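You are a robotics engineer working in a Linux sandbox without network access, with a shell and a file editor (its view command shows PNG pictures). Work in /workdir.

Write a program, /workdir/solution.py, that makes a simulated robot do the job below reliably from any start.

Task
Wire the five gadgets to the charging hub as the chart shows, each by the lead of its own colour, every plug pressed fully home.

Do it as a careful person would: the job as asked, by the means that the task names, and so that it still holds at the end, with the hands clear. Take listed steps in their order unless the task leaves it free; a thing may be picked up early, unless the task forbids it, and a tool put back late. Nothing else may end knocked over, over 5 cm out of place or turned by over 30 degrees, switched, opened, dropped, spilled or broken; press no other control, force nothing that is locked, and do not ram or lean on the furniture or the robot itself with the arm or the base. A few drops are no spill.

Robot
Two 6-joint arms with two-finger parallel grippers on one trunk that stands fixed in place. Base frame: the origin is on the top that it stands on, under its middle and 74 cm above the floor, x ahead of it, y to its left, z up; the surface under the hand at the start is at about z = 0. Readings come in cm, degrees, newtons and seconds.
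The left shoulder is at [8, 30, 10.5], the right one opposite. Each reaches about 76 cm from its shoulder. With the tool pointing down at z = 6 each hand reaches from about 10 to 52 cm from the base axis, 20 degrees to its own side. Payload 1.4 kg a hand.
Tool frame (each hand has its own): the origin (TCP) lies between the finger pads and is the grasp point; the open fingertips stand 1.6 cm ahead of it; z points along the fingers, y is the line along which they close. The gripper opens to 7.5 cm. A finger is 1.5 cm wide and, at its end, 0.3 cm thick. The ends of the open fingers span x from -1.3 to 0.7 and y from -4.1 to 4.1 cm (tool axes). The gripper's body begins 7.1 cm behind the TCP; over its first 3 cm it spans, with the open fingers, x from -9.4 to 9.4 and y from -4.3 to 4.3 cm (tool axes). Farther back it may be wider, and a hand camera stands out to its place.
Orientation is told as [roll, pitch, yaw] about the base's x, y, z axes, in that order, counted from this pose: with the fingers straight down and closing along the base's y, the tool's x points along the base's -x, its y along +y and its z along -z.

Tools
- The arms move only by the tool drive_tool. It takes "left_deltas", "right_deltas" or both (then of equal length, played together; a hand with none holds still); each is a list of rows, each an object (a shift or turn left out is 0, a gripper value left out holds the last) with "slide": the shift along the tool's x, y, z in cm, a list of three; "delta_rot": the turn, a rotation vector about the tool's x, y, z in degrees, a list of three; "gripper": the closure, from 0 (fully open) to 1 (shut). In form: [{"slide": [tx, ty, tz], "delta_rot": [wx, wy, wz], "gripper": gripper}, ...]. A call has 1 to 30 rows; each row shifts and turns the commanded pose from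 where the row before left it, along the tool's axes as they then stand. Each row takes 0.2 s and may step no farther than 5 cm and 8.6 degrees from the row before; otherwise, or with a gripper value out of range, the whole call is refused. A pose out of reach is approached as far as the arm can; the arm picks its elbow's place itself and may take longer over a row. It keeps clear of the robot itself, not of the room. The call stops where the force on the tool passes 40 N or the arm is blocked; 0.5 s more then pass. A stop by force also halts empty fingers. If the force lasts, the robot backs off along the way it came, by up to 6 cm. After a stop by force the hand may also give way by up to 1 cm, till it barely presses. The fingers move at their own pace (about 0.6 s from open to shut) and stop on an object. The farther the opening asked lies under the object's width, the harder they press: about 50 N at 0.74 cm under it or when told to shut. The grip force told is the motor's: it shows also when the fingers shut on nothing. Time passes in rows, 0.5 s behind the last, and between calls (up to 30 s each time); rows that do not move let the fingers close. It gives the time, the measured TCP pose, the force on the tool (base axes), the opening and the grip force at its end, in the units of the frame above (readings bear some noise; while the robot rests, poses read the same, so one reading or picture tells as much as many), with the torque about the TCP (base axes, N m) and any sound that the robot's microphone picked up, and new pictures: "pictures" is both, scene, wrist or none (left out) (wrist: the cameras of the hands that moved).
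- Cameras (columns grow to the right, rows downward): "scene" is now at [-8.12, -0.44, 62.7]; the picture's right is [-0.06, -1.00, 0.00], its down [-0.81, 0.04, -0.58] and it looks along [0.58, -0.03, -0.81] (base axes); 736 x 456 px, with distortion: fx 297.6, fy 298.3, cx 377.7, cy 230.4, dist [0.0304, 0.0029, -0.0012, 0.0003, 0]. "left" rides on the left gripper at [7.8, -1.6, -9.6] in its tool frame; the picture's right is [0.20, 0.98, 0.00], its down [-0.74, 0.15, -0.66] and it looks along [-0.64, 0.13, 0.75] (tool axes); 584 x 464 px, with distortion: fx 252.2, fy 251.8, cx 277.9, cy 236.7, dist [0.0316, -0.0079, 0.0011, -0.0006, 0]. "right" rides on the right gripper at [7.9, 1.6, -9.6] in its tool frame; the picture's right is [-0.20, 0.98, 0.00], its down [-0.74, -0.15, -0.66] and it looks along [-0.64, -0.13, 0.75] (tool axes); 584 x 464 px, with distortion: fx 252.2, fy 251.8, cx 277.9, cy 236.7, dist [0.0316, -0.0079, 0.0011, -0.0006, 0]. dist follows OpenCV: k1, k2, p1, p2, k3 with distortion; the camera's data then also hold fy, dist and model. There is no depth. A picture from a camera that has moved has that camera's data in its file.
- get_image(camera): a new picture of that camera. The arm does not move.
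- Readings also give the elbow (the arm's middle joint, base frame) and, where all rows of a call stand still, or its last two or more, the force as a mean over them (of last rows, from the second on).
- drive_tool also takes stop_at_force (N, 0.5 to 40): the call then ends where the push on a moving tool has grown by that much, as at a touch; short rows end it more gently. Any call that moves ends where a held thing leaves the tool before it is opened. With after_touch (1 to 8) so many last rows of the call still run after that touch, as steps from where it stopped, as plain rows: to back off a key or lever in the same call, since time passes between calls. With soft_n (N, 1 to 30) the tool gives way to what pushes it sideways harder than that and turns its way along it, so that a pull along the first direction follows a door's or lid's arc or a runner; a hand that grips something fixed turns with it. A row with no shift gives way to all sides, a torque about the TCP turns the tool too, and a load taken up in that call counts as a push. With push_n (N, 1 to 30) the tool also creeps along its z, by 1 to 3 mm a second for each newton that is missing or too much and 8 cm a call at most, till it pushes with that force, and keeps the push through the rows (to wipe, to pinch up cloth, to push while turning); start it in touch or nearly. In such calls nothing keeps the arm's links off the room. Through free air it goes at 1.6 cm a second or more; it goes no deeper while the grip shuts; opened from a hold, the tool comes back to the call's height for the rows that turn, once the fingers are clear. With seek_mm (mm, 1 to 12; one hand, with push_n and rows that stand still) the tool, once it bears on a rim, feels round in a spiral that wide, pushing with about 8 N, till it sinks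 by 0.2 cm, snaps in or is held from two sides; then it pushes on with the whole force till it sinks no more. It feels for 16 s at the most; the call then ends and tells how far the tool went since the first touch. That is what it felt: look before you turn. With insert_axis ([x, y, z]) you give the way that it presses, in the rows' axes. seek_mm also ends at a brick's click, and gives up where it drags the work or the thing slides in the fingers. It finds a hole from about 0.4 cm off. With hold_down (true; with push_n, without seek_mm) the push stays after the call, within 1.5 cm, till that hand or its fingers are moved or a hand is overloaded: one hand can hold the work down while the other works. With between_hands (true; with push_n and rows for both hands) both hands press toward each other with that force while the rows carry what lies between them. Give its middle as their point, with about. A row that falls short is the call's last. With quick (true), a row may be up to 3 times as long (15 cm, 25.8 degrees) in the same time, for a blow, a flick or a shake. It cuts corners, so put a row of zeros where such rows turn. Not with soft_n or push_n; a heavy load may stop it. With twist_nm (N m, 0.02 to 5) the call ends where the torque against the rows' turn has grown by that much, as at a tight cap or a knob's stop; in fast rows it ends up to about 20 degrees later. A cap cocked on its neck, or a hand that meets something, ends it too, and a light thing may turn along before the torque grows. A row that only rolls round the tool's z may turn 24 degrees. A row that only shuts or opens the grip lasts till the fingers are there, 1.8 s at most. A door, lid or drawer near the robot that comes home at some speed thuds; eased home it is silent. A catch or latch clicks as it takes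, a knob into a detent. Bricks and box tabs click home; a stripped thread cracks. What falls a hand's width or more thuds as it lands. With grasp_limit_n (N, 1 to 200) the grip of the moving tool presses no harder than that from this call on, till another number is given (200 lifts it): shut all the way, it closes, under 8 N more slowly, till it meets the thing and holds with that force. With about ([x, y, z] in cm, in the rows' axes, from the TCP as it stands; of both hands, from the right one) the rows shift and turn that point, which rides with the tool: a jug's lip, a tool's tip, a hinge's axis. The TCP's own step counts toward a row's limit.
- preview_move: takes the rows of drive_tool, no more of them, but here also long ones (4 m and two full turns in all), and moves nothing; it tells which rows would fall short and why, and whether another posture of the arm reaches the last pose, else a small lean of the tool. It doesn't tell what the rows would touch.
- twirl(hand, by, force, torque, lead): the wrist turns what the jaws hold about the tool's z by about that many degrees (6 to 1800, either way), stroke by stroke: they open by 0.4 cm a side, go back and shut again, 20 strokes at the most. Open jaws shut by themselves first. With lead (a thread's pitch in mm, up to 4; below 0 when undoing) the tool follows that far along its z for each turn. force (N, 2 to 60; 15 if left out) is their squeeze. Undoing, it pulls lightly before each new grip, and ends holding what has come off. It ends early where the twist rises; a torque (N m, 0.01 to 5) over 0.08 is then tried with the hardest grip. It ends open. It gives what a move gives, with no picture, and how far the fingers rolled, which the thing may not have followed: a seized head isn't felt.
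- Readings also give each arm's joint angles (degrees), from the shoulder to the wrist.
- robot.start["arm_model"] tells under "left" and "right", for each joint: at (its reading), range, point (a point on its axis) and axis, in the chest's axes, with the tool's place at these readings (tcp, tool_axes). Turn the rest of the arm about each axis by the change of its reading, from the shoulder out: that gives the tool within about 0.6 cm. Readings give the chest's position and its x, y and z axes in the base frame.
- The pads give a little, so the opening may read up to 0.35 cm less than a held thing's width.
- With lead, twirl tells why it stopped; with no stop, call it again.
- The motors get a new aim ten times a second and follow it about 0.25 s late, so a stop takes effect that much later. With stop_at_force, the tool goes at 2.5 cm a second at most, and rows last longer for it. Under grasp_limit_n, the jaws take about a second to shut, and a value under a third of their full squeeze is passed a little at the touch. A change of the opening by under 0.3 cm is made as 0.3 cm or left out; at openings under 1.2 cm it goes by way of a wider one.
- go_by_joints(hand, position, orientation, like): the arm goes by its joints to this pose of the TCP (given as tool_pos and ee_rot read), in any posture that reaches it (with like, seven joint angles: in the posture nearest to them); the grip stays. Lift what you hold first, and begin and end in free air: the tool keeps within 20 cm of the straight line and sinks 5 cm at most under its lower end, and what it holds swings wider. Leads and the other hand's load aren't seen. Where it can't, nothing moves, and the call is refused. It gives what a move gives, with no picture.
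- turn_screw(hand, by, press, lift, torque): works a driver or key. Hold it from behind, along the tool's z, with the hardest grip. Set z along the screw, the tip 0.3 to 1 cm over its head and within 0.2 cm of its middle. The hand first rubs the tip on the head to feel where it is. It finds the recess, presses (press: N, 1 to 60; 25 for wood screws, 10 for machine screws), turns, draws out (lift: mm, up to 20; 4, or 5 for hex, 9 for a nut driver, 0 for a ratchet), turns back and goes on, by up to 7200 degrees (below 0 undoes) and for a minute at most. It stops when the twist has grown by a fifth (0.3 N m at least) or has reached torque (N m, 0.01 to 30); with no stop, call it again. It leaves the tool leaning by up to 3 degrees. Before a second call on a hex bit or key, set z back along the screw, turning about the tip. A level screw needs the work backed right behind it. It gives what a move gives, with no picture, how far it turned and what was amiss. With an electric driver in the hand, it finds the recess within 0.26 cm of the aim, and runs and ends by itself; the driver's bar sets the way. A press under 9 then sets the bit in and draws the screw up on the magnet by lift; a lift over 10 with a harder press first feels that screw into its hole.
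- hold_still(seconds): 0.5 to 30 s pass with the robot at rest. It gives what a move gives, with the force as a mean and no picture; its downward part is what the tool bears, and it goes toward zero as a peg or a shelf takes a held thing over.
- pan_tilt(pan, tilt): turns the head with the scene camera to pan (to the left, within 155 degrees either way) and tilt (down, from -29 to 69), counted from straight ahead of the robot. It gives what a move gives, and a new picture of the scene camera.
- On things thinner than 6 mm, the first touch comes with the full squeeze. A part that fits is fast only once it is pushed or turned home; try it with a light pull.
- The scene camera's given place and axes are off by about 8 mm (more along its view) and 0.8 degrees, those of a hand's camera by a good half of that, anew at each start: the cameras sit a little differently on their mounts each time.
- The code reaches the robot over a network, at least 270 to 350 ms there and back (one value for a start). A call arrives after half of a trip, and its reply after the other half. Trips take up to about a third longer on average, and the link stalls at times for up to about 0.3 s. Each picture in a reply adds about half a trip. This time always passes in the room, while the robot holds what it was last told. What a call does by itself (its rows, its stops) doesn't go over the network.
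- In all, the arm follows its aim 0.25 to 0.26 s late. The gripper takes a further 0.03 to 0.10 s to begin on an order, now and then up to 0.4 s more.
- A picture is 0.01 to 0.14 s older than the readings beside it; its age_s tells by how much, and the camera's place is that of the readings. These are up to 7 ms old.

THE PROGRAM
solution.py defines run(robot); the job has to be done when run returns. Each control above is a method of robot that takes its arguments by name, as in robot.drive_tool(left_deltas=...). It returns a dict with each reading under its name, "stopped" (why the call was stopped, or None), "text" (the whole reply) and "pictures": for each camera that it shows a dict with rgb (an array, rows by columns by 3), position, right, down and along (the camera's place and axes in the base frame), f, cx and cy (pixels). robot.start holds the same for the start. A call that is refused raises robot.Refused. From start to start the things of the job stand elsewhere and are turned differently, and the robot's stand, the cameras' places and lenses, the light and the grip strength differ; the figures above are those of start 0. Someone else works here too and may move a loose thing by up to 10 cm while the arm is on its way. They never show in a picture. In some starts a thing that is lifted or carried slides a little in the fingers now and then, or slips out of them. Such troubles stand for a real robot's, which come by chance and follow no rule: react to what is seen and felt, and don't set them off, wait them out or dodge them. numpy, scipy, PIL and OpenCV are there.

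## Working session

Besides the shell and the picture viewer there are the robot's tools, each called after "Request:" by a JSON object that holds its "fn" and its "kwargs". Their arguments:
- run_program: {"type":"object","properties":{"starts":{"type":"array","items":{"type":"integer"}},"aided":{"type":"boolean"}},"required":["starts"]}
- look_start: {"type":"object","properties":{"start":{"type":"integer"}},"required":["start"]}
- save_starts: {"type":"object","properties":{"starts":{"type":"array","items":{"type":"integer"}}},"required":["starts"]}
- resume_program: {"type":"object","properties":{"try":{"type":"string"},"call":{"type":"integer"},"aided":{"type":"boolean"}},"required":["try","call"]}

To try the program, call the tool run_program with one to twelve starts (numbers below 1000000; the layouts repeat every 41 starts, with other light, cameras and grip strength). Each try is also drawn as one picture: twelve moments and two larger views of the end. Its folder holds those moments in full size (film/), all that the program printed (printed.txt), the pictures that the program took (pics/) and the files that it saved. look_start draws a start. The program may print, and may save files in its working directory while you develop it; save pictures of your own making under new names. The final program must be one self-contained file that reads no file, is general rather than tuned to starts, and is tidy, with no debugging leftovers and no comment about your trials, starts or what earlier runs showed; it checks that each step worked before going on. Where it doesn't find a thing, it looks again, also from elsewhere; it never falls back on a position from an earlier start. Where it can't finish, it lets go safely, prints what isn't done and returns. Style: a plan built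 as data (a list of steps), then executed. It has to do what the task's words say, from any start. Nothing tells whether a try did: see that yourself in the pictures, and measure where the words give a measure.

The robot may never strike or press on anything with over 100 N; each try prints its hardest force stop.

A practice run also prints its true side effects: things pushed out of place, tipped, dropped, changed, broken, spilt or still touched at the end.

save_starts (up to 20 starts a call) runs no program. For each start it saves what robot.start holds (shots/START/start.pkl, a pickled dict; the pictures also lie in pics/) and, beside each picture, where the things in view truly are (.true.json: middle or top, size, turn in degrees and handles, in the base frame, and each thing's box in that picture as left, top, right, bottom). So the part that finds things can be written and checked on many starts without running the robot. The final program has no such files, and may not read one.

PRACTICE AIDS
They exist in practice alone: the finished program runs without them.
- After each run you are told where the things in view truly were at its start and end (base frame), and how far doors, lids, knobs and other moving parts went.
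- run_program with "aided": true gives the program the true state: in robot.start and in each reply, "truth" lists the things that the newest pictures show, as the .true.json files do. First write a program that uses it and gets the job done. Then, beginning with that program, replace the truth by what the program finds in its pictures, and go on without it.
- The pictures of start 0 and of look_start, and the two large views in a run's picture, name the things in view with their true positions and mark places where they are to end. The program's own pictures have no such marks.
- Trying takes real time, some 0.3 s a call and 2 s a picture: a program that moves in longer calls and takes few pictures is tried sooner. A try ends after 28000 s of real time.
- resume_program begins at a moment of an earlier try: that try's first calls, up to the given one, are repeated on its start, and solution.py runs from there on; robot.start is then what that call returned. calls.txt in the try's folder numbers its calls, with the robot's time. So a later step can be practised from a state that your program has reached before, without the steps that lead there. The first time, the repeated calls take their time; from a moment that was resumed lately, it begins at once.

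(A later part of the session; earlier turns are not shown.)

View /workdir/v/a.png

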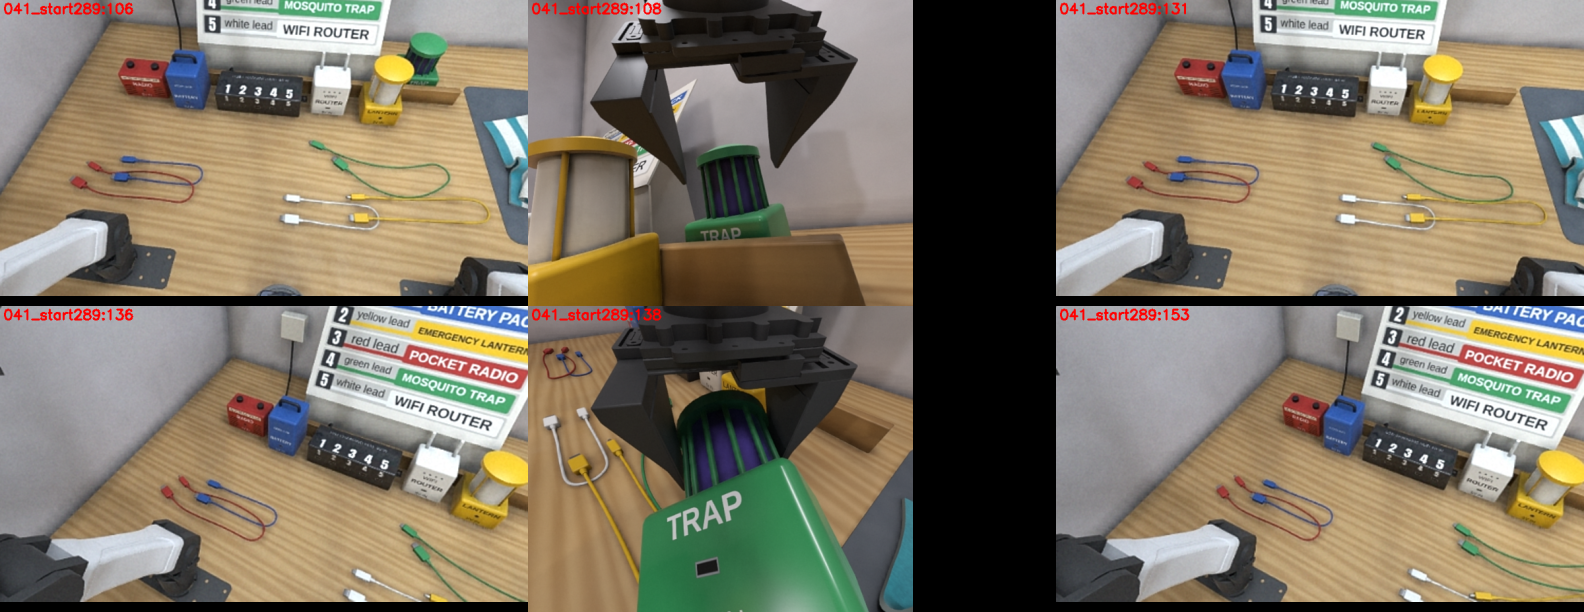

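```bash
cd /workdir && grep -n '"green": \|"yellow": ' -A2 parts/p3_things.py | head -20; for r in runs/02[2-9]_* runs/03[0-2]_* runs/041_*; do python3 lg.py $(basename $r) 0 400 | grep -A22 -E "CARRY (green|yellow)" | awk -v r=$r '/CARRY/{printf "\n%s %s %s %s %s %s %s |", substr(r,6),$1,$3,$4,$5,$6,$7; on=0} /gadget width/{on=1; printf " w=%s", $4; next} on&&/^[0-9]+ [lr] /{gsub(/\[ /,"["); printf " %s/%s", $6,$NF} /PUSH|SNAP/{on=0}' ; done | tr -d ']' | grep . | cut -c1-190; python3 hv.py 3 0.8 041_start289:122 041_start289:155 041_start289:169
```

```text
80:    "yellow": Body("emergency lantern", 8.2, 8.2, 15.0, (block(-4.1, 4.1, 8.2, 0, 5.8), drum(3.9, 13.2, 14.4)), "round",
81-                   (("LANTERN", 0, 4.66, 6.25, 0.92, -1), ("5V IN", 0, 1.17, 2.4, 0.75, -0.7)), cord=48),
82:    "green": Body("mosquito trap", 8.8, 8.8, 13.5, (block(-4.4, 4.4, 8.8, 0, 5.8), drum(3.9, 11.7, 12.9)), "flat",
83-                  (("TRAP", 0, 4.67, 4.35, 1.15, 1), ("5V IN", 0, 1.17, 2.4, 0.75, 1)), cord=52)}
84-
--
87:TINTS = {"red": (0.8, 0.33, 0.44), "blue": (0.28, 0.55, 1.35), "green": (0.45, 1.05, 0.97),
88:         "yellow": (1.3, 1.3, 0.55), "white": (1.2, 1.42, 1.92)}
89-# The share of its colour that a thin cord keeps in a head view.
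90:CORD_LEVELS = {"red": 0.25, "blue": 0.35, "green": 0.25, "yellow": 0.45, "white": 0.6}
91-
92-
022_start157 83 green [ 44.06 -36.73 -26.47 | w=6.97 8.12/6.97 8.79/6.97 8.95/6.97 9.06/6.97 7.28/6.97 7.22/7.5 8.61/7.5 10.36/7.5
025_start152 204 green [ 58.84 -10.91 25.84 | w=6.65 7.77/6.65 7.93/6.65 8.43/6.62 9.63/6.05 8.08/6.05 7.54/7.45 8.67/7.45 11.26/7.45
025_start155 79 yellow [ 44.65 -23.37 44.96 | w=6.14 7.86/6.14 7.93/6.14 9.08/6.14 9.45/6.14 7.68/6.14 7.45/7.49 8.54/7.49 9.48/7.49
025_start157 83 green [ 44.05 -36.64 -25.98 | w=6.9 8.04/6.9 9.08/6.9 9.35/6.9 10.03/6.9 7.2/6.9 7.27/7.5 8.38/7.5 10.6/7.5
025_start158 66 green [ 43.4 -45.65 -18.23 | w=6.51 7.91/6.51 8.52/6.51 9.62/6.51 9.68/6.35 7.7/6.1 7.53/7.5 8.88/7.5 10.22/7.5
026_start155 230 yellow [ 34.48 -23.01 41.32 | w=6.16 8.15/6.16 8.95/6.16 9.15/6.16 10.25/6.16 7.5/6.16 7.43/7.49 8.91/7.49 10.6/7.49
026_start166 119 green [ 57.74 -27.62 -8.53 |
026_start166 127 green [ 57.74 -27.59 -8.53 | w=6.65 8.13/6.62 8.94/6.62 9.38/6.62 9.7/6.55 7.29/6.5 7.36/7.49 9.13/7.49 10.39/7.49
026_start169 80 green [ 43.73 3.32 -18.43 | w=6.12 8.17/6.12 8.93/6.12 9.47/6.12 9.77/6.12 7.6/6.12 7.45/7.5 8.6/7.5 10.29/7.5
026_start175 87 green [ 45.01 -16.86 -18.54 | w=6.85 8.01/6.85 8.06/6.85 8.84/6.85 10.28/6.85 7.52/6.85 7.47/7.5 7.95/7.5 9.84/7.5
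026_start177 83 green [ 41.21 3.84 -22.38 | w=6.67 8.5/6.1 8.72/6.1 9.16/6.1 9.78/6.1 7.96/6.1 7.83/7.51 9.08/7.51 10.61/7.51
028_start164 68 green [ 42.52 -37.23 -18.7 | w=6.12 7.96/6.12 9.04/6.12 9.49/6.12 9.55/6.12 7.3/6.12 7.3/7.5 8.68/7.5 10.36/7.5
028_start166 105 green [ 57.88 -27.51 1.64 | w=6.67 7.95/6.67 8.32/6.67 8.76/6.67 9.53/6.67 7.29/6.67 7.36/7.49 8.87/7.49 10.46/7.49
028_start167 68 green [ 59.08 -31.47 -28.6 | w=6.07 7.9/6.07 8.09/6.07 8.68/6.07 11.32/6.07 10.86/6.07 10.76/7.48 10.71/7.48 9.77/7.48
028_start170 113 green [ 59.38 -29.72 -30.31 |
028_start170 121 green [ 59.35 -29.68 -30.31 |
028_start170 129 green [ 59.36 -29.67 -30.19 |
028_start170 137 green [ 59.36 -29.67 -30.39 |
028_start170 146 green [ 59.28 -29.66 -31.11 |
028_start170 155 green [ 59.38 -29.71 -30.25 |
028_start170 165 green [ 59.3 -29.67 -31.11 |
028_start170 174 green [ 59.36 -29.7 -30.22 |
028_start170 184 green [ 59.38 -29.7 -30.42 |
028_start170 193 green [ 59.29 -29.6 -31.13 |
028_start170 203 green [ 59.29 -29.67 -31.09 |
028_start170 212 green [ 59.37 -29.72 -30.31 |
028_start170 245 green [ 59.36 -29.69 -30.28 |
028_start170 254 green [ 59.37 -29.72 -30.31 |
028_start170 264 green [ 59.38 -29.69 -30.3 |
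028_start170 273 green [ 59.29 -29.65 -31.16 |
028_start170 283 green [ 59.28 -29.65 -31.14 |
028_start170 292 green [ 59.29 -29.6 -31.13 |
028_start170 302 green [ 59.38 -29.72 -30.31 |
028_start170 311 green [ 59.28 -29.67 -31.11 |
028_start181 81 green [ 45.65 -44.74 -23.34 | w=6.59 7.83/6.59 8.87/6.59 9.49/6.58 9.59/6.58 7.32/6.54 7.35/7.5 8.84/7.5 11.14/7.5
028_start182 68 green [ 41.31 -41.55 -20.71 | w=6.88 8.14/6.88 9.19/6.88 9.79/6.88 9.37/6.88 7.41/6.88 7.41/7.5 8.69/7.5 10.31/7.5
030_start184 85 green [ 45.77 -37.58 -16.96 | w=6.86 8.08/6.86 8.87/6.86 9.42/6.86 9.55/6.86 7.33/6.86 7.36/7.5 8.74/7.5 10.5/7.5
030_start194 96 green [ 60.19 -31.53 66.54 | w=6.64 7.81/6.64 8.3/6.64 9.26/6.64 14.39/6.64 9.96/6.64 7.23/6.64 7.28/7.5 8.71/7.5 10.67/7.5
030_start194 121 green [ 48.22 -33.17 -5.39 | w=7.35 7.67/7.35 7.77/7.5 11.72/7.5 28.15/7.5 57.6/7.5
030_start200 105 green [ 58.68 -32.35 -29.47 | w=6.4 8.09/6.33 8.42/6.33 9.13/6.33 9.75/6.07 7.57/6.07 7.48/7.47 8.68/7.47 10.29/7.47
030_start222 85 green [ 45.71 -45.07 -26.77 | w=6.59 7.96/6.59 8.86/6.59 9.66/6.55 9.38/6.08 8.7/6.08 7.52/7.49 8.25/7.49 11.13/7.49
030_start222 108 green [ 45.97 -44.01 18.91 | w=6.83 8.2/6.83 8.82/6.83 9.44/6.83 10.08/6.83 7.62/6.83 7.55/7.49 8.82/7.49 10.46/7.49
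032_start208 68 green [ 59.22 -31.57 -31.81 | w=6.76 8.32/6.74 8.58/6.74 9.12/6.74 9.48/6.46 7.29/6.46 7.21/7.45 8.69/7.45 10.2/7.45
032_start211 115 green [ 59.5 -29.74 -32.83 | w=6.07 8.14/6.07 8.33/6.07 9.15/6.07 13.34/6.05 12.94/6.05 12.65/7.49 10.2/7.49 8.8/7.49
032_start211 148 green [ 45.61 -27.96 -28.12 |
032_start211 156 green [ 45.63 -27.94 -27.76 | w=7.03 8.06/7.03 9.07/7.03 9.38/7.03 9.78/7.03 7.62/7.03 7.59/7.49 8.61/7.49 10.3/7.49
032_start235 92 green [ 60.42 -31.52 -24.82 | w=6.7 7.85/6.68 9.43/6.06 9.29/6.06 8.92/6.06 8.35/6.06 7.44/7.46 8.55/7.46 10.25/7.46
032_start240 79 green [ 43.5 -45.81 -18.45 | w=6.1 7.81/6.1 8.53/6.1 9.53/6.1 9.84/6.1 7.38/6.05 7.24/7.45 8.62/7.45 10.34/7.45
032_start263 85 green [ 45.82 -44.88 -22.46 | w=6.78 8.17/6.78 8.94/6.78 9.64/6.78 9.74/6.78 7.39/6.75 7.43/7.5 8.86/7.5 10.95/7.5
041_start289 106 green [ 57.6 -27.43 4.98 | w=6.48 8.04/6.48 8.5/6.48 8.99/6.48 9.85/6.06 8.68/6.06 7.98/7.5 8.49/7.5 8.82/7.5
041_start292 82 green [ 43.73 3.32 -18.26 | w=6.88 7.9/6.88 8.51/6.88 9.39/6.88 9.71/6.88 7.34/6.88 7.39/7.49 8.57/7.49 10.22/7.49
041_start300 82 green [ 41.26 3.79 -23.02 | w=6.5 8.08/6.1 8.62/6.1 9.45/6.1 9.95/6.1 7.48/6.1 7.48/7.5 8.32/7.5 10.34/7.5
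041_start322 65 green [ 43.5 -45.77 -18.66 | w=6.1 8.17/6.1 8.75/6.1 9.62/6.1 9.84/6.09 7.49/6.09 7.28/7.48 8.76/7.48 10.31/7.48Traceback (most recent call last):
  File "/workdir/lg.py", line 6, in <module>
    for l in open(r+'/log.txt'):
             ~~~~^^^^^^^^^^^^^^
FileNotFoundError: [Errno 2] No such file or directory: '/workdir/runs/027_start146/log.txt'
```

View /workdir/v/a.png

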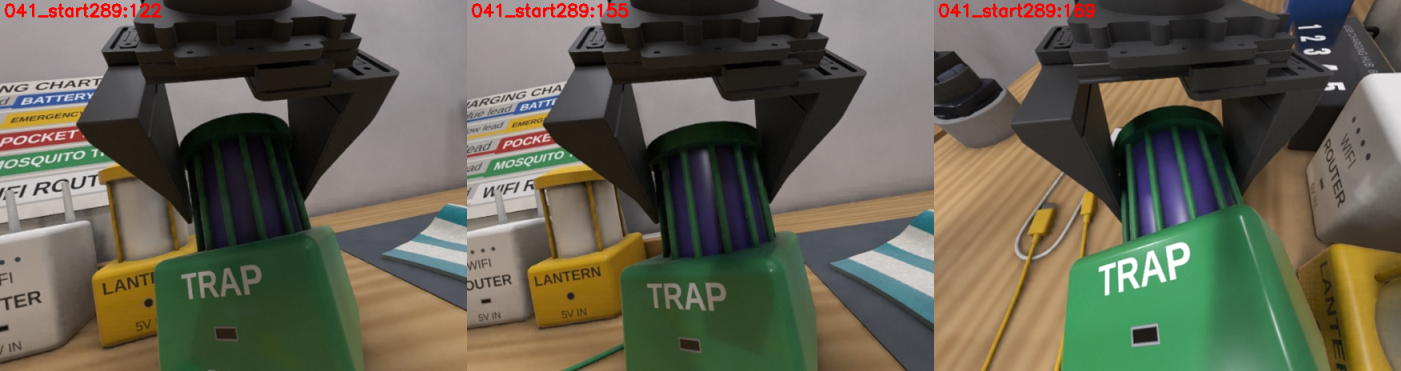

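```bash
cd /workdir && ls && wc -l parts/*.py && cat parts/p0_head.py parts/p5_motion.py
```

```text
F0.pkl
V0.pkl
__pycache__
build.py
cal0.pkl
cal0.py
dbg.py
devhead.py
devlib.py
ds.py
e.py
e1.py
e2.py
e3.py
e4.py
e5.py
e6.py
e7.py
ed.py
ev.py
exp1.py
exp_grip.txt
faces.py
fake.py
final.py
fiterr.py
gauge2.py
geo.py
hc.py
hf.py
hubs.pkl
hv.py
kin.py
last.py
lay.py
lay2.py
lg.py
log.txt
mont.py
parts
parts_022
parts_025
parts_026
parts_028
parts_030
parts_032
parts_041
pics
prog.py
res.sh
runs
sfm.py
shots
show.sh
six.py
solution.py
st.py
start0
t.py
t1.py
t2.py
t_a.py
t_after.py
t_cal.py
t_cal2.py
t_cal3.py
t_chart.py
t_chart2.py
t_chat.py
t_chk.py
t_close.py
t_cord.py
t_cord2.py
t_d2.py
t_d3.py
t_d4.py
t_d5.py
t_d6.py
t_dr.py
t_drag.py
t_droop.py
t_face.py
t_flip.py
t_g.py
t_head.py
t_held.py
t_hub.py
t_ins.py
t_lay.py
t_len.py
t_pinch.py
t_plan.py
t_reach.py
t_res.py
t_router.py
t_router2.py
t_sock.py
t_sur.py
t_tab.py
t_tip.py
t_tr2.py
t_trace.py
t_tug.py
t_u2.py
t_under.py
t_val.py
t_why.py
tips.py
tr.py
v
x.py
x_exp.txt
    23 parts/p0_head.py
   177 parts/p1_kin.py
   185 parts/p2_view.py
   390 parts/p3_things.py
   122 parts/p4_faces.py
   293 parts/p5_motion.py
   170 parts/p6_station.py
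   252 parts/p7_gadgets.py
   662 parts/p8a_leads.py
   298 parts/p8b_plugs.py
    76 parts/p9_run.py
  2648 total
"""Wires five gadgets to a charging hub as the wall chart shows.

The head camera finds the chart, the hub, the gadgets and the plugs.  Both arms are calibrated
against what their own cameras see.  The gadgets are stood against the rail behind them, which
takes the push, and every plug is then picked up, lined up with its socket by the hand's camera
and pressed until it snaps home.  Lengths are in cm, angles in degrees, forces in newtons.
"""
import contextlib
import functools
import itertools
import re
from dataclasses import dataclass, replace

import cv2
import numpy as np
from PIL import Image, ImageDraw, ImageFont
from scipy.optimize import least_squares, minimize
from scipy.spatial.transform import Rotation


class Trouble(Exception):
    """A step did not work; it may be tried again after a new look."""


# ---------------------------------------------------------------- moving the arms

PARKED = np.array([0, -35, 70, 28, 0, 0.0])  # reared up, out of the head camera's way
READY = np.array([0, -20, 85, 70, 0, 0.0])
OPENING = 7.5
FRICTION = np.array([0.42, 0.6, 0.7, 0.62, 0.55, 0.52])  # the lead that a joint needs to move at all
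LINK_RADII = (4.0, 4.8, 3.6, 4.0)
# The hand as balls (x, y, z, radius) in the tool's axes; a finger's y counts outward from its pad.
FINGER = np.array([(0.7, 0.1, 1.6, 0), (-1.3, 0.1, 1.6, 0), (-2.2, 0.4, -0.5, 0), (-3.6, 0.6, -2.6, 0), (-6, 0.8, -4.8, 0),
                   (0.7, 0, -1.5, 0), (0.7, 1.6, -1.7, 0), (0.7, 3.2, -5, 0), (-3, 3, -6, 0)])
PALM = np.array([(x, y, z, 0) for x in (-9.4, -6, -2.7, 0.6) for y in (-4.3, -1.5, 1.5, 4.3) for z in (-7.1, -10)]
                + [(-4.4, 0, -12, 3.3), (-4.4, 0, -15.5, 3.3), (3.5, 0, -12, 1.2)])
BALL = np.array([v / np.linalg.norm(v) for v in itertools.product((-1, 0, 1), repeat=3) if any(v)])
TRUNK = (0, 0, 0, 4.5, 4.5, 70)
ARM_BASES = [(x, 30 * side, 0, *size) for side in (1, -1) for x, *size in ((7, 6, 6, 15.5), (6, 5.3, 11.5, 6))]


@dataclass(frozen=True)
class Room:
    """What a moving arm has to keep clear of."""
    boxes: tuple  # (x, y, heading, half depth, half width, height), standing on the table
    wall: float
    floor: float = 0.0
    load: tuple = ()  # balls in the tool's axes for what the hand holds

    @staticmethod
    def gaps(balls, boxes):
        boxes = np.array(boxes, float)
        offset = balls[:, None, :2] - boxes[:, :2]
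        cosine, sine = np.cos(np.radians(boxes[:, 2])), np.sin(np.radians(boxes[:, 2]))
        beyond = np.stack([abs(offset[..., 0] * cosine + offset[..., 1] * sine) - boxes[:, 3],
                           abs(offset[..., 1] * cosine - offset[..., 0] * sine) - boxes[:, 4],
                           balls[:, None, 2] - boxes[:, 5]])
        return np.linalg.norm(np.maximum(beyond, 0), axis=0) + np.minimum(beyond.max(0), 0) - balls[:, 3:]

    def clearance(self, arm, q, opening):
        corners, axes = arm.model.links(q)
        hand = np.vstack([(FINGER + [0, opening / 2, 0, 0]) * [1, side, 1, 1] for side in (1, -1)]
                         + [PALM, [*arm.model.mount[0], 1.8], *self.load])
        hand[:, :3] = corners[-1] + (hand[:, :3] + TCP_FROM_WRIST) @ axes.T
        links = np.vstack([np.c_[np.linspace(a, b, count), np.full(count, radius)]
                           for a, b, radius, count in zip(corners, corners[1:], LINK_RADII, (6, 2, 7, 3))])
        outward = np.cross(corners[-1] - corners[-2], along(q[0] + 90)) / WRIST
        balls = np.vstack([hand, links[3:], [*corners[-1] + 5.3 * outward, 3.8]])  # the last is the wrist's motor
        own_arm = np.linalg.norm(hand[:, None, :3] - links[:5, :3], axis=2) - hand[:, 3:] - links[:5, 3]
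        body = min(self.gaps(balls, [TRUNK]).min(), self.gaps(hand, ARM_BASES).min(), own_arm.min()) - arm.shyness
        return min(self.gaps(balls, self.boxes).min(), body,
                   (self.wall - balls[:, 1] - balls[:, 3]).min(), (balls[:, 2] - balls[:, 3]).min() - self.floor)


def box_round(body, pose, grow=0.0):
    return (*pose, body.depth / 2 + grow, body.width / 2 + grow, body.height + grow)


def joint_line(start, goal, step=3.0):
    count = int(abs(goal - start).max() / step) + 1
    return [start + (goal - start) * k / count for k in range(1, count + 1)]


class Arm:
    """One arm.  Its soft joints trail the command, so it is told a learned lead beyond each goal."""

    def __init__(self, station, hand):
        self.station, self.hand = station, hand
        self.model = ArmModel(hand, station.reply)
        self.told = self.q
        self.lead = {1: FRICTION.copy(), -1: -FRICTION}
        self.parked = False
        self.trail = []  # the joint commands since it was last parked, the latest first
        self.shyness = 0.0  # a further gap to the robot's body, which grows whenever the robot balks at a move
        self.rest_height = 0.0  # the height of the TCP at which what it holds stands on the table

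    @property
    def q(self):
        return read_joints(self.station.reply, self.hand)

    @property
    def pose(self):
        return self.model.tool(self.q)

    @property
    def opening(self):
        return self.station.reply[self.hand + "_width"]

    @property
    def squeezes(self):
        return self.station.reply[self.hand + "_gripper_force"] > 1.5
  #DEV
    @property  #DEV
    def force(self):  #DEV
        return np.array(self.station.reply[self.hand + "_wrist_force"])  #DEV

    @property
    def middle_lead(self):
        return (self.lead[1] + self.lead[-1]) / 2

    def solids(self, q, opening):
        """Convex solids that cover the arm in a picture."""
        corners, axes = self.model.links(q)
        tcp = corners[-1] + axes @ TCP_FROM_WRIST
        hand = [(FINGER[:, :3] + [0, opening / 2, 0]) * [1, side, 1] for side in (1, -1)] + [block(-9.4, 0.9, 9.4, -10, -5.6)]
        return [tcp + part @ axes.T for part in hand] + [
            np.vstack([a + radius * BALL, b + radius * BALL])
            for a, b, radius in zip([corners[0] * [1, 1, 0], *corners], [*corners, tcp - 13 * axes[:, 2]], (5.5, 5.3, 6, 5, 5, 4))]

    def row(self, start, goal):
        """The row that leads from one joint command to another, and its size in cm."""
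        (position, axes), (new_position, new_axes) = forward(self.hand, start), forward(self.hand, goal)
        slide, twist = axes.T @ (new_position - position), turn_vector(axes.T @ new_axes)
        return {"slide": slide.tolist(), "delta_rot": twist.tolist()}, max(np.linalg.norm(slide), np.linalg.norm(twist) / 1.72)

    def rows_through(self, commands, step):
        """Rows of at most this step (or, for 0, one a command) through these joint commands, and the command after each."""
        fine = [self.told]
        for command in commands:
            single = not step and self.row(fine[-1], command)[1] < 4.95
            fine += [command] if single else joint_line(fine[-1], command, 0.3 * min(step, 3) or 2.5)
        rows, last = [], fine[0]
        for q, ahead in zip(fine[1:], [*fine[2:], None]):
            if ahead is None or self.row(last, ahead)[1] > step:
                rows.append((self.row(last, q)[0], q))
                last = q
        return rows

    def drive(self, commands, step=4.5, opening=None, still=0, look=False, **options):
        """Plays joint commands."""
        rows = self.rows_through(commands, step)
        rows += [({}, rows[-1][1] if rows else self.told)] * max(still + look, not rows)
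        if opening is not None:
            rows[0] = {**rows[0][0], "gripper": float(np.clip(1 - opening / OPENING, 0, 1))}, rows[0][1]
        while rows:
            batch, rows = rows[:30], rows[30:]
            reply = self.station.call("drive_tool", **{self.hand + "_deltas": [row for row, _ in batch]},
                                      pictures="wrist" if look and not rows else "none", **options)
            self.told = batch[-1][1]
            note(self.hand[0], len(batch), np.round(self.pose[0], 2), np.round(self.told - self.q, 1), self.force, self.opening)  #DEV
            if reply["stopped"] or "as far as the arm can" in reply["text"]:
                for arm in self.station.arms:
                    arm.told = arm.q
                self.shyness += 0.8 * ("meet the robot's body" in reply["text"] and self.shyness < 2)
                raise Trouble(f"the {self.hand} arm stopped: {reply['stopped'] or 'it fell short'}")
            self.trail[:0] = [command for _, command in batch[::-1]]

    def shut(self, opening=0.0):
        """Closes the fingers.  The readings afterwards tell what they hold, even if the touch was lost for a moment."""
        with contextlib.suppress(Trouble):
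            self.drive([], opening=opening)
        self.rest_height = self.pose[0][2]

    def open(self, opening):
        self.drive([], opening=opening)

    def look(self):
        """What the hand's camera shows now, and the pixels that the hand itself hides."""
        pictures = self.station.reply.get("pictures") or {}
        if self.hand not in pictures:
            pictures = self.station.robot.get_image(camera=self.hand)["pictures"]
        view = View(pictures[self.hand], self.model.camera(self.q))
        return view, covered(view, self.solids(self.q, self.opening)[:3], 3)

    def follow(self, path, push=None, **options):
        """Goes along a path of joint readings, with the lead that each joint's way of moving needs.

        The push is a force that the tool is to exert meanwhile, and the point of the tool where it acts.
        """
        commands, last, way = [], self.q, np.zeros(6)
        for q in path:
            way = np.where(abs(q - last) > 0.06, np.sign(q - last), way)
            last = np.where(abs(q - last) > 0.06, q, last)
            commands.append(q + self.lead[1] * (1 + way) / 2 + self.lead[-1] * (1 - way) / 2
                            + (self.model.lead_for_force(q, *push) if push else 0))
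        self.drive(commands, **options)
        if not push:
            surprise = np.clip(path[-1] - self.q, -0.6, 0.6)
            for sign in (1, -1):
                self.lead[sign] = np.clip(self.lead[sign] + surprise * np.where(way == sign, 0.7, 0.3), -2.5, 2.5)

    def exerted(self, direction, point):
        """The force along a direction that the joints' lag behind their command stands for."""
        unit = self.model.lead_for_force(self.q, direction, point)
        return (self.told - self.q - self.middle_lead) @ unit / (unit @ unit)

    def straight(self, goal, start=None, step=1.0):
        """The joint path of a straight move to a pose, or None if it leaves the arm's reach."""
        start = start or self.pose
        twist = turn_vector(start[1].T @ goal[1])
        count = int(max(np.linalg.norm(goal[0] - start[0]), np.linalg.norm(twist) / 3) / step) + 1
        path = [self.model.joints(start[0] + (goal[0] - start[0]) * k / count, start[1] @ turn(twist * k / count))
                for k in range(1, count + 1)]
        path = [q for k, q in enumerate(path, 1) if q is not None or 2 < k or k == count]  # it may begin at a joint's limit
        return None if any(q is None for q in path) else path

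    def move(self, position, axes=None, **options):
        path = self.straight((position, self.pose[1] if axes is None else axes))
        if path is None:
            raise Trouble(f"the {self.hand} arm cannot reach that far")
        self.follow(path, **options)

    def settle(self, position, axes, within=0.08, **options):
        """Moves to a pose and corrects what the friction leaves."""
        for _ in range(3):
            self.move(position, axes, **options)
            if np.linalg.norm(self.pose[0] - position) < within:
                break

    def is_clear(self, path, room, margin, opening=None):
        opening = self.opening if opening is None else opening
        return path is not None and all(room.clearance(self, q, opening) > margin for q in path[::-1])

    def route(self, start, goal, room, opening):
        """A joint path that keeps clear of the room: direct, by way of raised poses, or by a detour."""
        at_ends = min(room.clearance(self, q, opening) - 0.2 for q in (start, goal))

        def raised(q):
            position, axes = self.model.tool(q)
            lifts = [self.model.joints(position + rise * UP, axes) for rise in (14, 8, 4)]
            return [[]] + [[lift] for lift in lifts if lift is not None][:1] + [[np.r_[q[0], READY[1:]]]]

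        detours = np.random.default_rng(0).uniform([-70, -35, 60, 30, -30, -60], [70, 20, 120, 80, 30, 60], (60, 1, 6))
        ways = [[start, *stops, goal] for stops in (*(a + b for a in raised(start) for b in raised(goal)), *detours)]
        for margin, stops in itertools.product((1.5, 0.4), ways):
            path = [q for a, b in zip(stops, stops[1:]) for q in joint_line(a, b)]
            if self.is_clear(path, room, min(margin, at_ends), opening):
                return path
        raise Trouble(f"the {self.hand} arm has no free way")

    def level_route(self, start, goal, room, opening, rises):
        """A path of straight moves that keeps what the hand holds level and low, or None."""
        ends = [self.model.joints(*pose) for pose in (start, goal)]
        if any(q is None for q in ends):
            return None
        margin = min(0.6, *(room.clearance(self, q, opening) - 0.15 for q in ends))
        asides = [np.array([x, y, 0.0]) for x, y in ((0, 0), (-4, 0), (-9, 0), (-15, 0), (7, 0), (0, 7), (0, -7))]
        ways = [[start, (start[0] + a + rise * UP, start[1]), (goal[0] + b + rise * UP, goal[1]), goal]
                for rise in rises for a in asides for b in asides[:4]]
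        for stops in sorted(ways, key=lambda way: sum(np.linalg.norm(b[0] - a[0]) for a, b in zip(way, way[1:]))):
            legs = [self.straight(b, a) for a, b in zip(stops, stops[1:])]
            if all(self.is_clear(leg, room, margin, opening) for leg in legs):
                return sum(legs, [])
        return None

    def reaches(self, poses, room, margin, opening):
        joints = [self.model.joints(*pose) for pose in poses]
        return all(q is not None for q in joints) and self.is_clear(joints, room, margin, opening)

    def travel(self, goal, room, opening=None, **options):
        """Goes to these joint readings through free air."""
        if goal is None:
            raise Trouble(f"the {self.hand} arm cannot reach that far")
        self.station.other(self).park(room)
        if self.parked:
            self.parked = False
            self.drive([READY])
        self.follow(self.route(self.q, goal, room, max(self.opening, opening or 0)), opening=opening, **options)

    def let_go(self, room):
        position, axes = self.pose
        if self.squeezes:
            with contextlib.suppress(Trouble):
                self.move(position * [1, 1, 0] + self.rest_height * UP, axes, step=1.0)
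        self.open(min(self.opening + 1.6, OPENING))
        position, axes = self.pose
        margin = min(0, room.clearance(self, self.q, self.opening)) - 0.1
        up, back = 7 * UP, -9 * axes[:, 2]
        ways_out = (back, up) if tilt_of(axes) > 48 else (up, back)  # rising, a flat hand may catch under a lid or a handle
        for shift in (*ways_out, 2 * UP - 6 * along(0)):
            path = self.straight((position + shift, axes))
            if self.is_clear(path, room, margin):
                with contextlib.suppress(Trouble):
                    return self.follow(path, step=2.0)

    def fold(self):
        """Goes from near READY to PARKED.  The move by joints leaves the command exactly known again."""
        position, axes = forward(self.hand, READY)
        orientation = Rotation.from_matrix(axes @ DOWN).as_euler("xyz", degrees=True)
        self.station.call("go_by_joints", hand=self.hand, position=position.tolist(), orientation=orientation.tolist())
        self.told = READY
        self.drive([PARKED])
        self.parked, self.trail = True, []

    def way_home(self, room):
        """A joint path to READY.  Out of a tight corner it first leads back the way the arm came."""
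        back = [self.q, *self.trail]
        for count in range(0, len(back), 10):
            with contextlib.suppress(Trouble):
                return back[1:count] + self.route(back[count], READY, room, self.opening)
        raise Trouble(f"the {self.hand} arm has no free way home")

    def park(self, room):
        if not self.parked:
            self.drive(self.way_home(room))
            self.fold()
```

```bash
cd /workdir && cat parts/p7_gadgets.py
```

```text
# ---------------------------------------------------------------- standing the gadgets against the rail

# From the hub outward on either side: each gadget, and how far from the hub's middle it may stand.
ROWS = {1: (("blue", 20.0), ("red", 30.5)), -1: (("white", 21.0), ("yellow", 30.5), ("green", 40.5))}
# How each may be taken: the thickness between the fingers, the height of the TCP, the hand's headings and its tilts.
FROM_ABOVE = (90, -90), (0, 15, 30, 42)
FROM_ROUND = (0, 15, -15, 30, -30, 45, -45, 60, -60, 75, -75, 90, -90), (65,)
HOLDS = {"red": [(6.0, 6.4, *FROM_ABOVE)],
         "white": [(6.5, 8.9, *FROM_ABOVE)],
         "blue": [(5.5, 12.9, (0,), (65, 50)), (0.7, 13.3, *FROM_ABOVE)],  # its handle, by the ends or by the sides
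         "yellow": [(6.2, 7.4, *FROM_ROUND)],
         "green": [(6.6, 7.4, *FROM_ROUND)]}
FARTHEST_SOCKET = 73.4  # to the side
LIFT = 1.8
PUSH_TILT = 45
FINGER_FRONT = np.array([-1.3, 0, 1.6])
FINGER_HEEL = np.array([0.7, 0, 1.6])


def face_middle(body, pose):
    return placed(np.array([-body.depth / 2, 0, 0]), pose)


def squared_y(body, pose):
    """Where a gadget comes to stand when a push on its face has turned it square."""
    return 0.7 * face_middle(body, pose)[1] + 0.3 * pose[1]


def slots(station):
    """A place at the rail for each gadget: within reach of its lead and of an arm, and as near as can be to where it stands."""
    places = {}
    for side, row in ROWS.items():
        edge = HUB.width / 2 + HUB_TAB
        too_far = max(side * station.hub[1] + row[-1][1] - FARTHEST_SOCKET, 0)
        for colour, farthest in row:
            body = GADGETS[colour]
            out = side * (squared_y(body, station.gadgets[colour]) - station.hub[1])
            out = max(min(out, farthest - too_far), edge + 0.7 + body.width / 2)
            places[colour] = np.array([rail_x(station.hub) - body.depth / 2, station.hub[1] + side * out, 0])
            edge = out + body.width / 2
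    return places


def stands_at(station, colour, slot, leeway=1.0):
    """Whether a gadget stands in its slot.  Once it has been pushed there, that counts for more than the head's measure."""
    leeway += 0.6 * min(station.pushes[colour], 2)
    return (abs(station.gadgets[colour] - slot) < leeway * np.array([0.5, 0.8, 2.5])).all()


def outline_points(body, pose, heights=(0, 5.8)):
    corners = body_hull(body, pose)[[0, 2, 6, 4]]
    return np.vstack([np.linspace(a, b, 5, endpoint=False) + z * UP
                      for a, b in zip(corners, np.roll(corners, -1, 0)) for z in heights])


def room_for(station, colour, pose):
    """The gap that a gadget would have to the other gadgets and the hub at this pose."""
    points = outline_points(GADGETS[colour], pose)
    hub = (*station.hub, HUB.depth / 2, HUB.width / 2 + HUB_TAB + 0.2, HUB.height)
    return Room.gaps(np.c_[points, np.zeros(len(points))], (hub, *station.room(without=[colour]).boxes[2:])).min()


def tool_at(pose, hold, rise=0.0):
    """The tool's pose for a hold, which is given in the frame of a thing at this pose."""
    return placed(hold[0], pose) + rise * UP, rz(pose[2]) @ hold[1]


def drawn_back(pose, by):
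    return pose[0] - by * pose[1][:, 2], pose[1]


def gadget_holds(colour):
    for thickness, height, headings, tilts in HOLDS[colour]:
        for tilt, heading in itertools.product(tilts, headings):
            yield (height * UP - (0.008 if colour == "blue" else 0.015) * tilt * along(heading), aim(heading, tilt)), thickness


def way_out(arm, pose, room, opening):
    """The nearest pose, back from a grip and maybe with the wrist eased, at which the open hand is clear of the room."""
    for by, ease in itertools.product((5, 7, 9, 11), (0, 10, 20)):
        place, axes = drawn_back(pose, by)
        clear = place, turn(-ease * along(bearing(place - arm_base(arm.hand)) + 90)) @ axes
        if arm.reaches([clear], room, 0.8, opening):
            return clear
    return None


def plan_carry(station, colour, goal):
    """How a gadget can be carried to a goal: the arm, the hold, its thickness, the first and last pose and the path.  Or None."""
    pose, body, room = station.gadgets[colour], GADGETS[colour], station.room(without=[colour])
    for (hold, thickness), arm in itertools.product(gadget_holds(colour), station.arms):
        opening = min(OPENING, thickness + 3)
        if not arm.reaches([drawn_back(tool_at(place, hold), by) for place in (pose, goal) for by in (0, 3)], room, 0.3, opening):
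            continue
        ends = [way_out(arm, tool_at(place, hold), replace(room, boxes=(*room.boxes, box_round(body, place))), opening)
                for place in (pose, goal)]
        if all(ends):
            points = (outline_points(body, (0, 0, 0), (0, 5.8, min(body.height, 12))) - hold[0]) @ hold[1]
            loaded = replace(room, load=tuple(np.c_[points, np.zeros(len(points))]))
            path = arm.level_route(tool_at(pose, hold, LIFT), tool_at(goal, hold, LIFT), loaded, thickness, (0, RAIL_HEIGHT))
            if path:
                return arm, hold, thickness, *ends, path
    return None


def check_gadget(station, arm, colour):
    """Makes sure with the hand's camera that a gadget still stands there; gives its place as seen."""
    pose = station.gadgets[colour]
    view, hidden = arm.look()
    others = [(HUB, station.hub), *((GADGETS[name], place) for name, place in station.gadgets.items())]
    nearer = [body_hull(body, place) for body, place in others if distance(place, view.position) < distance(pose, view.position) - 3]
    hidden = hidden | covered(view, nearer + [rail_solid(station.hub, 1.0)] * bool(pose[0] > rail_x(station.hub)))
    values = evidence(colour_shares(view, pose, 20), colour) * ~hidden
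    outline, solids = Outline(view, values), GADGETS[colour].solids
    if colour == "white" and view.position[2] > 14:  # in the shade, a white side takes on the table's colour
        solids = [top_of(solid) for solid in solids]
    seen = (covered(view, [placed(solid, pose) for solid in solids]) & ~hidden).sum() + 1
    place, share = best_fit(lambda p: sum(outline.total(placed(solid, (*p, pose[2]))) for solid in solids) / seen
                            - 0.05 * distance(p, pose) ** 2, pose[:2], (0.7, 0.7))
    note("check_gadget", colour, place - pose[:2], round(share, 2), seen)  #DEV
    if seen < 500 or share > 0.25 and distance(place, pose) < 1.8:
        return np.array([*place, pose[2]])
    if was_missed(station, GADGETS[colour].name, pose):  # the head has looked again and still sees it there
        return pose
    station.misses.append((GADGETS[colour].name, pose))
    raise Trouble(f"the {GADGETS[colour].name} is no longer where it was")


def carry_gadget(station, colour, goal, arm, hold, thickness, before, after, path):
    pose, opening = station.gadgets[colour], min(OPENING, thickness + 3)
    taken = tool_at(pose, hold)
    arm.travel(arm.model.joints(*before), station.room(), opening=opening, look=True)
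    seen = check_gadget(station, arm, colour)
    if colour not in station.measured:
        across = taken[1][:, 1]
        taken = taken[0] + across * ((seen - pose) @ across), taken[1]
    arm.settle(*drawn_back(taken, 3), within=0.15, step=1.5)
    arm.move(*taken, step=1.0)
    arm.shut()
    note("gadget width", arm.opening, arm.pose[0] - taken[0])  #DEV
    if abs(arm.opening - thickness) > 0.6:
        raise Trouble(f"the {GADGETS[colour].name} was missed")
    middle = (5 * UP - hold[0]) @ hold[1]
    weight = 3.0
    for _ in range(3):
        arm.move(taken[0] + LIFT * UP, taken[1], push=(weight * UP, middle), step=1.0)
        weight = np.clip(arm.exerted(UP, middle), 0, 14)
        note("weight", weight, arm.pose[0] - taken[0])  #DEV
    arm.follow(path, push=(weight * UP, middle), step=1.5)
    if arm.opening < thickness - 0.6:
        raise Trouble(f"the {GADGETS[colour].name} has slipped")
    put = tool_at(goal, hold)
    arm.move(*put, push=(0 * UP, middle), step=0.6)
    arm.open(opening)
    station.gadgets[colour], station.pushes[colour] = goal, 0
    arm.move(*drawn_back(put, 3), step=1.5)
    arm.move(*after, step=2.0)


def pushing_pose(x, y, rise=0.0):
    """The tool's pose with the front of its fingertips at this place."""
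    axes = aim(0, PUSH_TILT)
    return np.array([x, y, 2.7 + rise]) - axes @ FINGER_FRONT, axes


def plan_push(station, colour, slot, leeway):
    """An arm that can push a gadget straight back into its slot, and the place to begin at, or None."""
    pose, body = station.gadgets[colour], GADGETS[colour]
    if abs(squared_y(body, pose) - slot[1]) > 0.4 * leeway ** 2 or abs(pose[2]) > 18 * leeway or pose[0] > slot[0] + 1:
        return None
    if min(room_for(station, colour, place) for place in np.linspace(pose, slot, 6)) < -0.3 * leeway ** 2:
        return None
    start = np.array([body_hull(body, pose)[:, 0].min() - 2, face_middle(body, pose)[1]])
    poses = [pushing_pose(*start - [1, 0], 5), *(pushing_pose(*place) for place in np.linspace(start, face_middle(body, slot)[:2], 4))]
    for arm in sorted(station.arms, key=lambda arm: distance(arm_base(arm.hand), slot)):
        if arm.reaches(poses, station.room(without=[colour]), 0.1, 4.5):
            return arm, start
    return None


def push_gadget(station, colour, slot, arm, start):
    """Pushes a gadget with two fingertips till its back lies flat against the rail."""
    body = GADGETS[colour]
    x, y, _ = face_middle(body, slot)
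    arm.travel(arm.model.joints(*pushing_pose(*start - [1, 0], 5)), station.room(), opening=min(body.width - 2.8, 6.5), look=True)
    check_gadget(station, arm, colour)
    arm.move(*pushing_pose(*start))
    arm.move(*pushing_pose(x, y), push=(0 * UP, FINGER_FRONT), step=0.7)
    arm.move(*pushing_pose(x, y), push=(9 * along(0), FINGER_FRONT), step=0.5, still=1)
    note("pushed", arm.pose[0] - pushing_pose(x, y)[0], arm.exerted(along(0), FINGER_FRONT))  #DEV
    station.gadgets[colour] = slot
    station.pushes[colour] += 1
    arm.follow(arm.straight(pushing_pose(x - 4, y, 1)) + [arm.model.joints(*pushing_pose(x - 5, y, 4))])


def astray(station, places):
    """The gadgets that are not in their slots.  One that has its plug counts only if it stands well out from the rail."""
    return [colour for colour, place in places.items() if not stands_at(station, colour, place)
            and ((colour, "gadget") not in station.plugged or station.gadgets[colour][0] < place[0] - 4)]


def next_push(station, places, leeway=1.0):
    """A gadget that can be pushed into its slot, the slot and the plan.  Or None."""
    for colour in astray(station, places):
        plan = plan_push(station, colour, places[colour], leeway)
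        if plan:
            return colour, places[colour], *plan
    return None


def next_carry(station, places):
    """A gadget that can be set down before its slot, the nearer the better, that goal and the plan.  Or None."""
    for gap, colour in itertools.product((1.0, 4.0, 11.0, 15.0), astray(station, places)):
        pose, goal = station.gadgets[colour], places[colour] - [gap, 0, 0]
        in_line = abs(squared_y(GADGETS[colour], pose) - goal[1]) < 0.4 and abs(pose[2]) < 4
        if room_for(station, colour, goal) > 0.2 and not (in_line and goal[0] - 5 < pose[0] < places[colour][0] + 1):
            plan = plan_carry(station, colour, goal)
            if plan:
                return colour, goal, *plan
    return None


def stand_gadgets(station, colours=tuple(GADGETS)):
    """Stands gadgets square against the rail, so that the rail takes the push of their plugs."""
    clearings, moves = 0, dict.fromkeys(GADGETS, 0)
    while max(moves.values()) < 6:
        survey_plugs(station)
        places = {colour: place for colour, place in slots(station).items() if colour in colours}
        note("slots", places)  #DEV
        if not astray(station, places):
            return
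        push = next_push(station, places)
        carry = None if push else next_carry(station, places)
        if carry:
            colour, goal = carry[:2]
            if clearings < 4 and clear_way(station, [box_round(GADGETS[colour], place) for place in (goal, places[colour])]):
                clearings += 1
                continue
            note("CARRY", colour, station.gadgets[colour], goal, carry[2].hand, carry[3][1][:, 2])  #DEV
            carry_gadget(station, *carry)
            moves[colour] += 1
        push = push or next_push(station, places, 1.0 if carry else 2.2)
        if not (push or carry):
            break
        while push:
            note("PUSH", push[0], station.gadgets[push[0]], push[1], push[2].hand)  #DEV
            push_gadget(station, *push)
            moves[push[0]] += 1
            push = next_push(station, places)
    raise Trouble("the gadgets do not stand against the rail")
```

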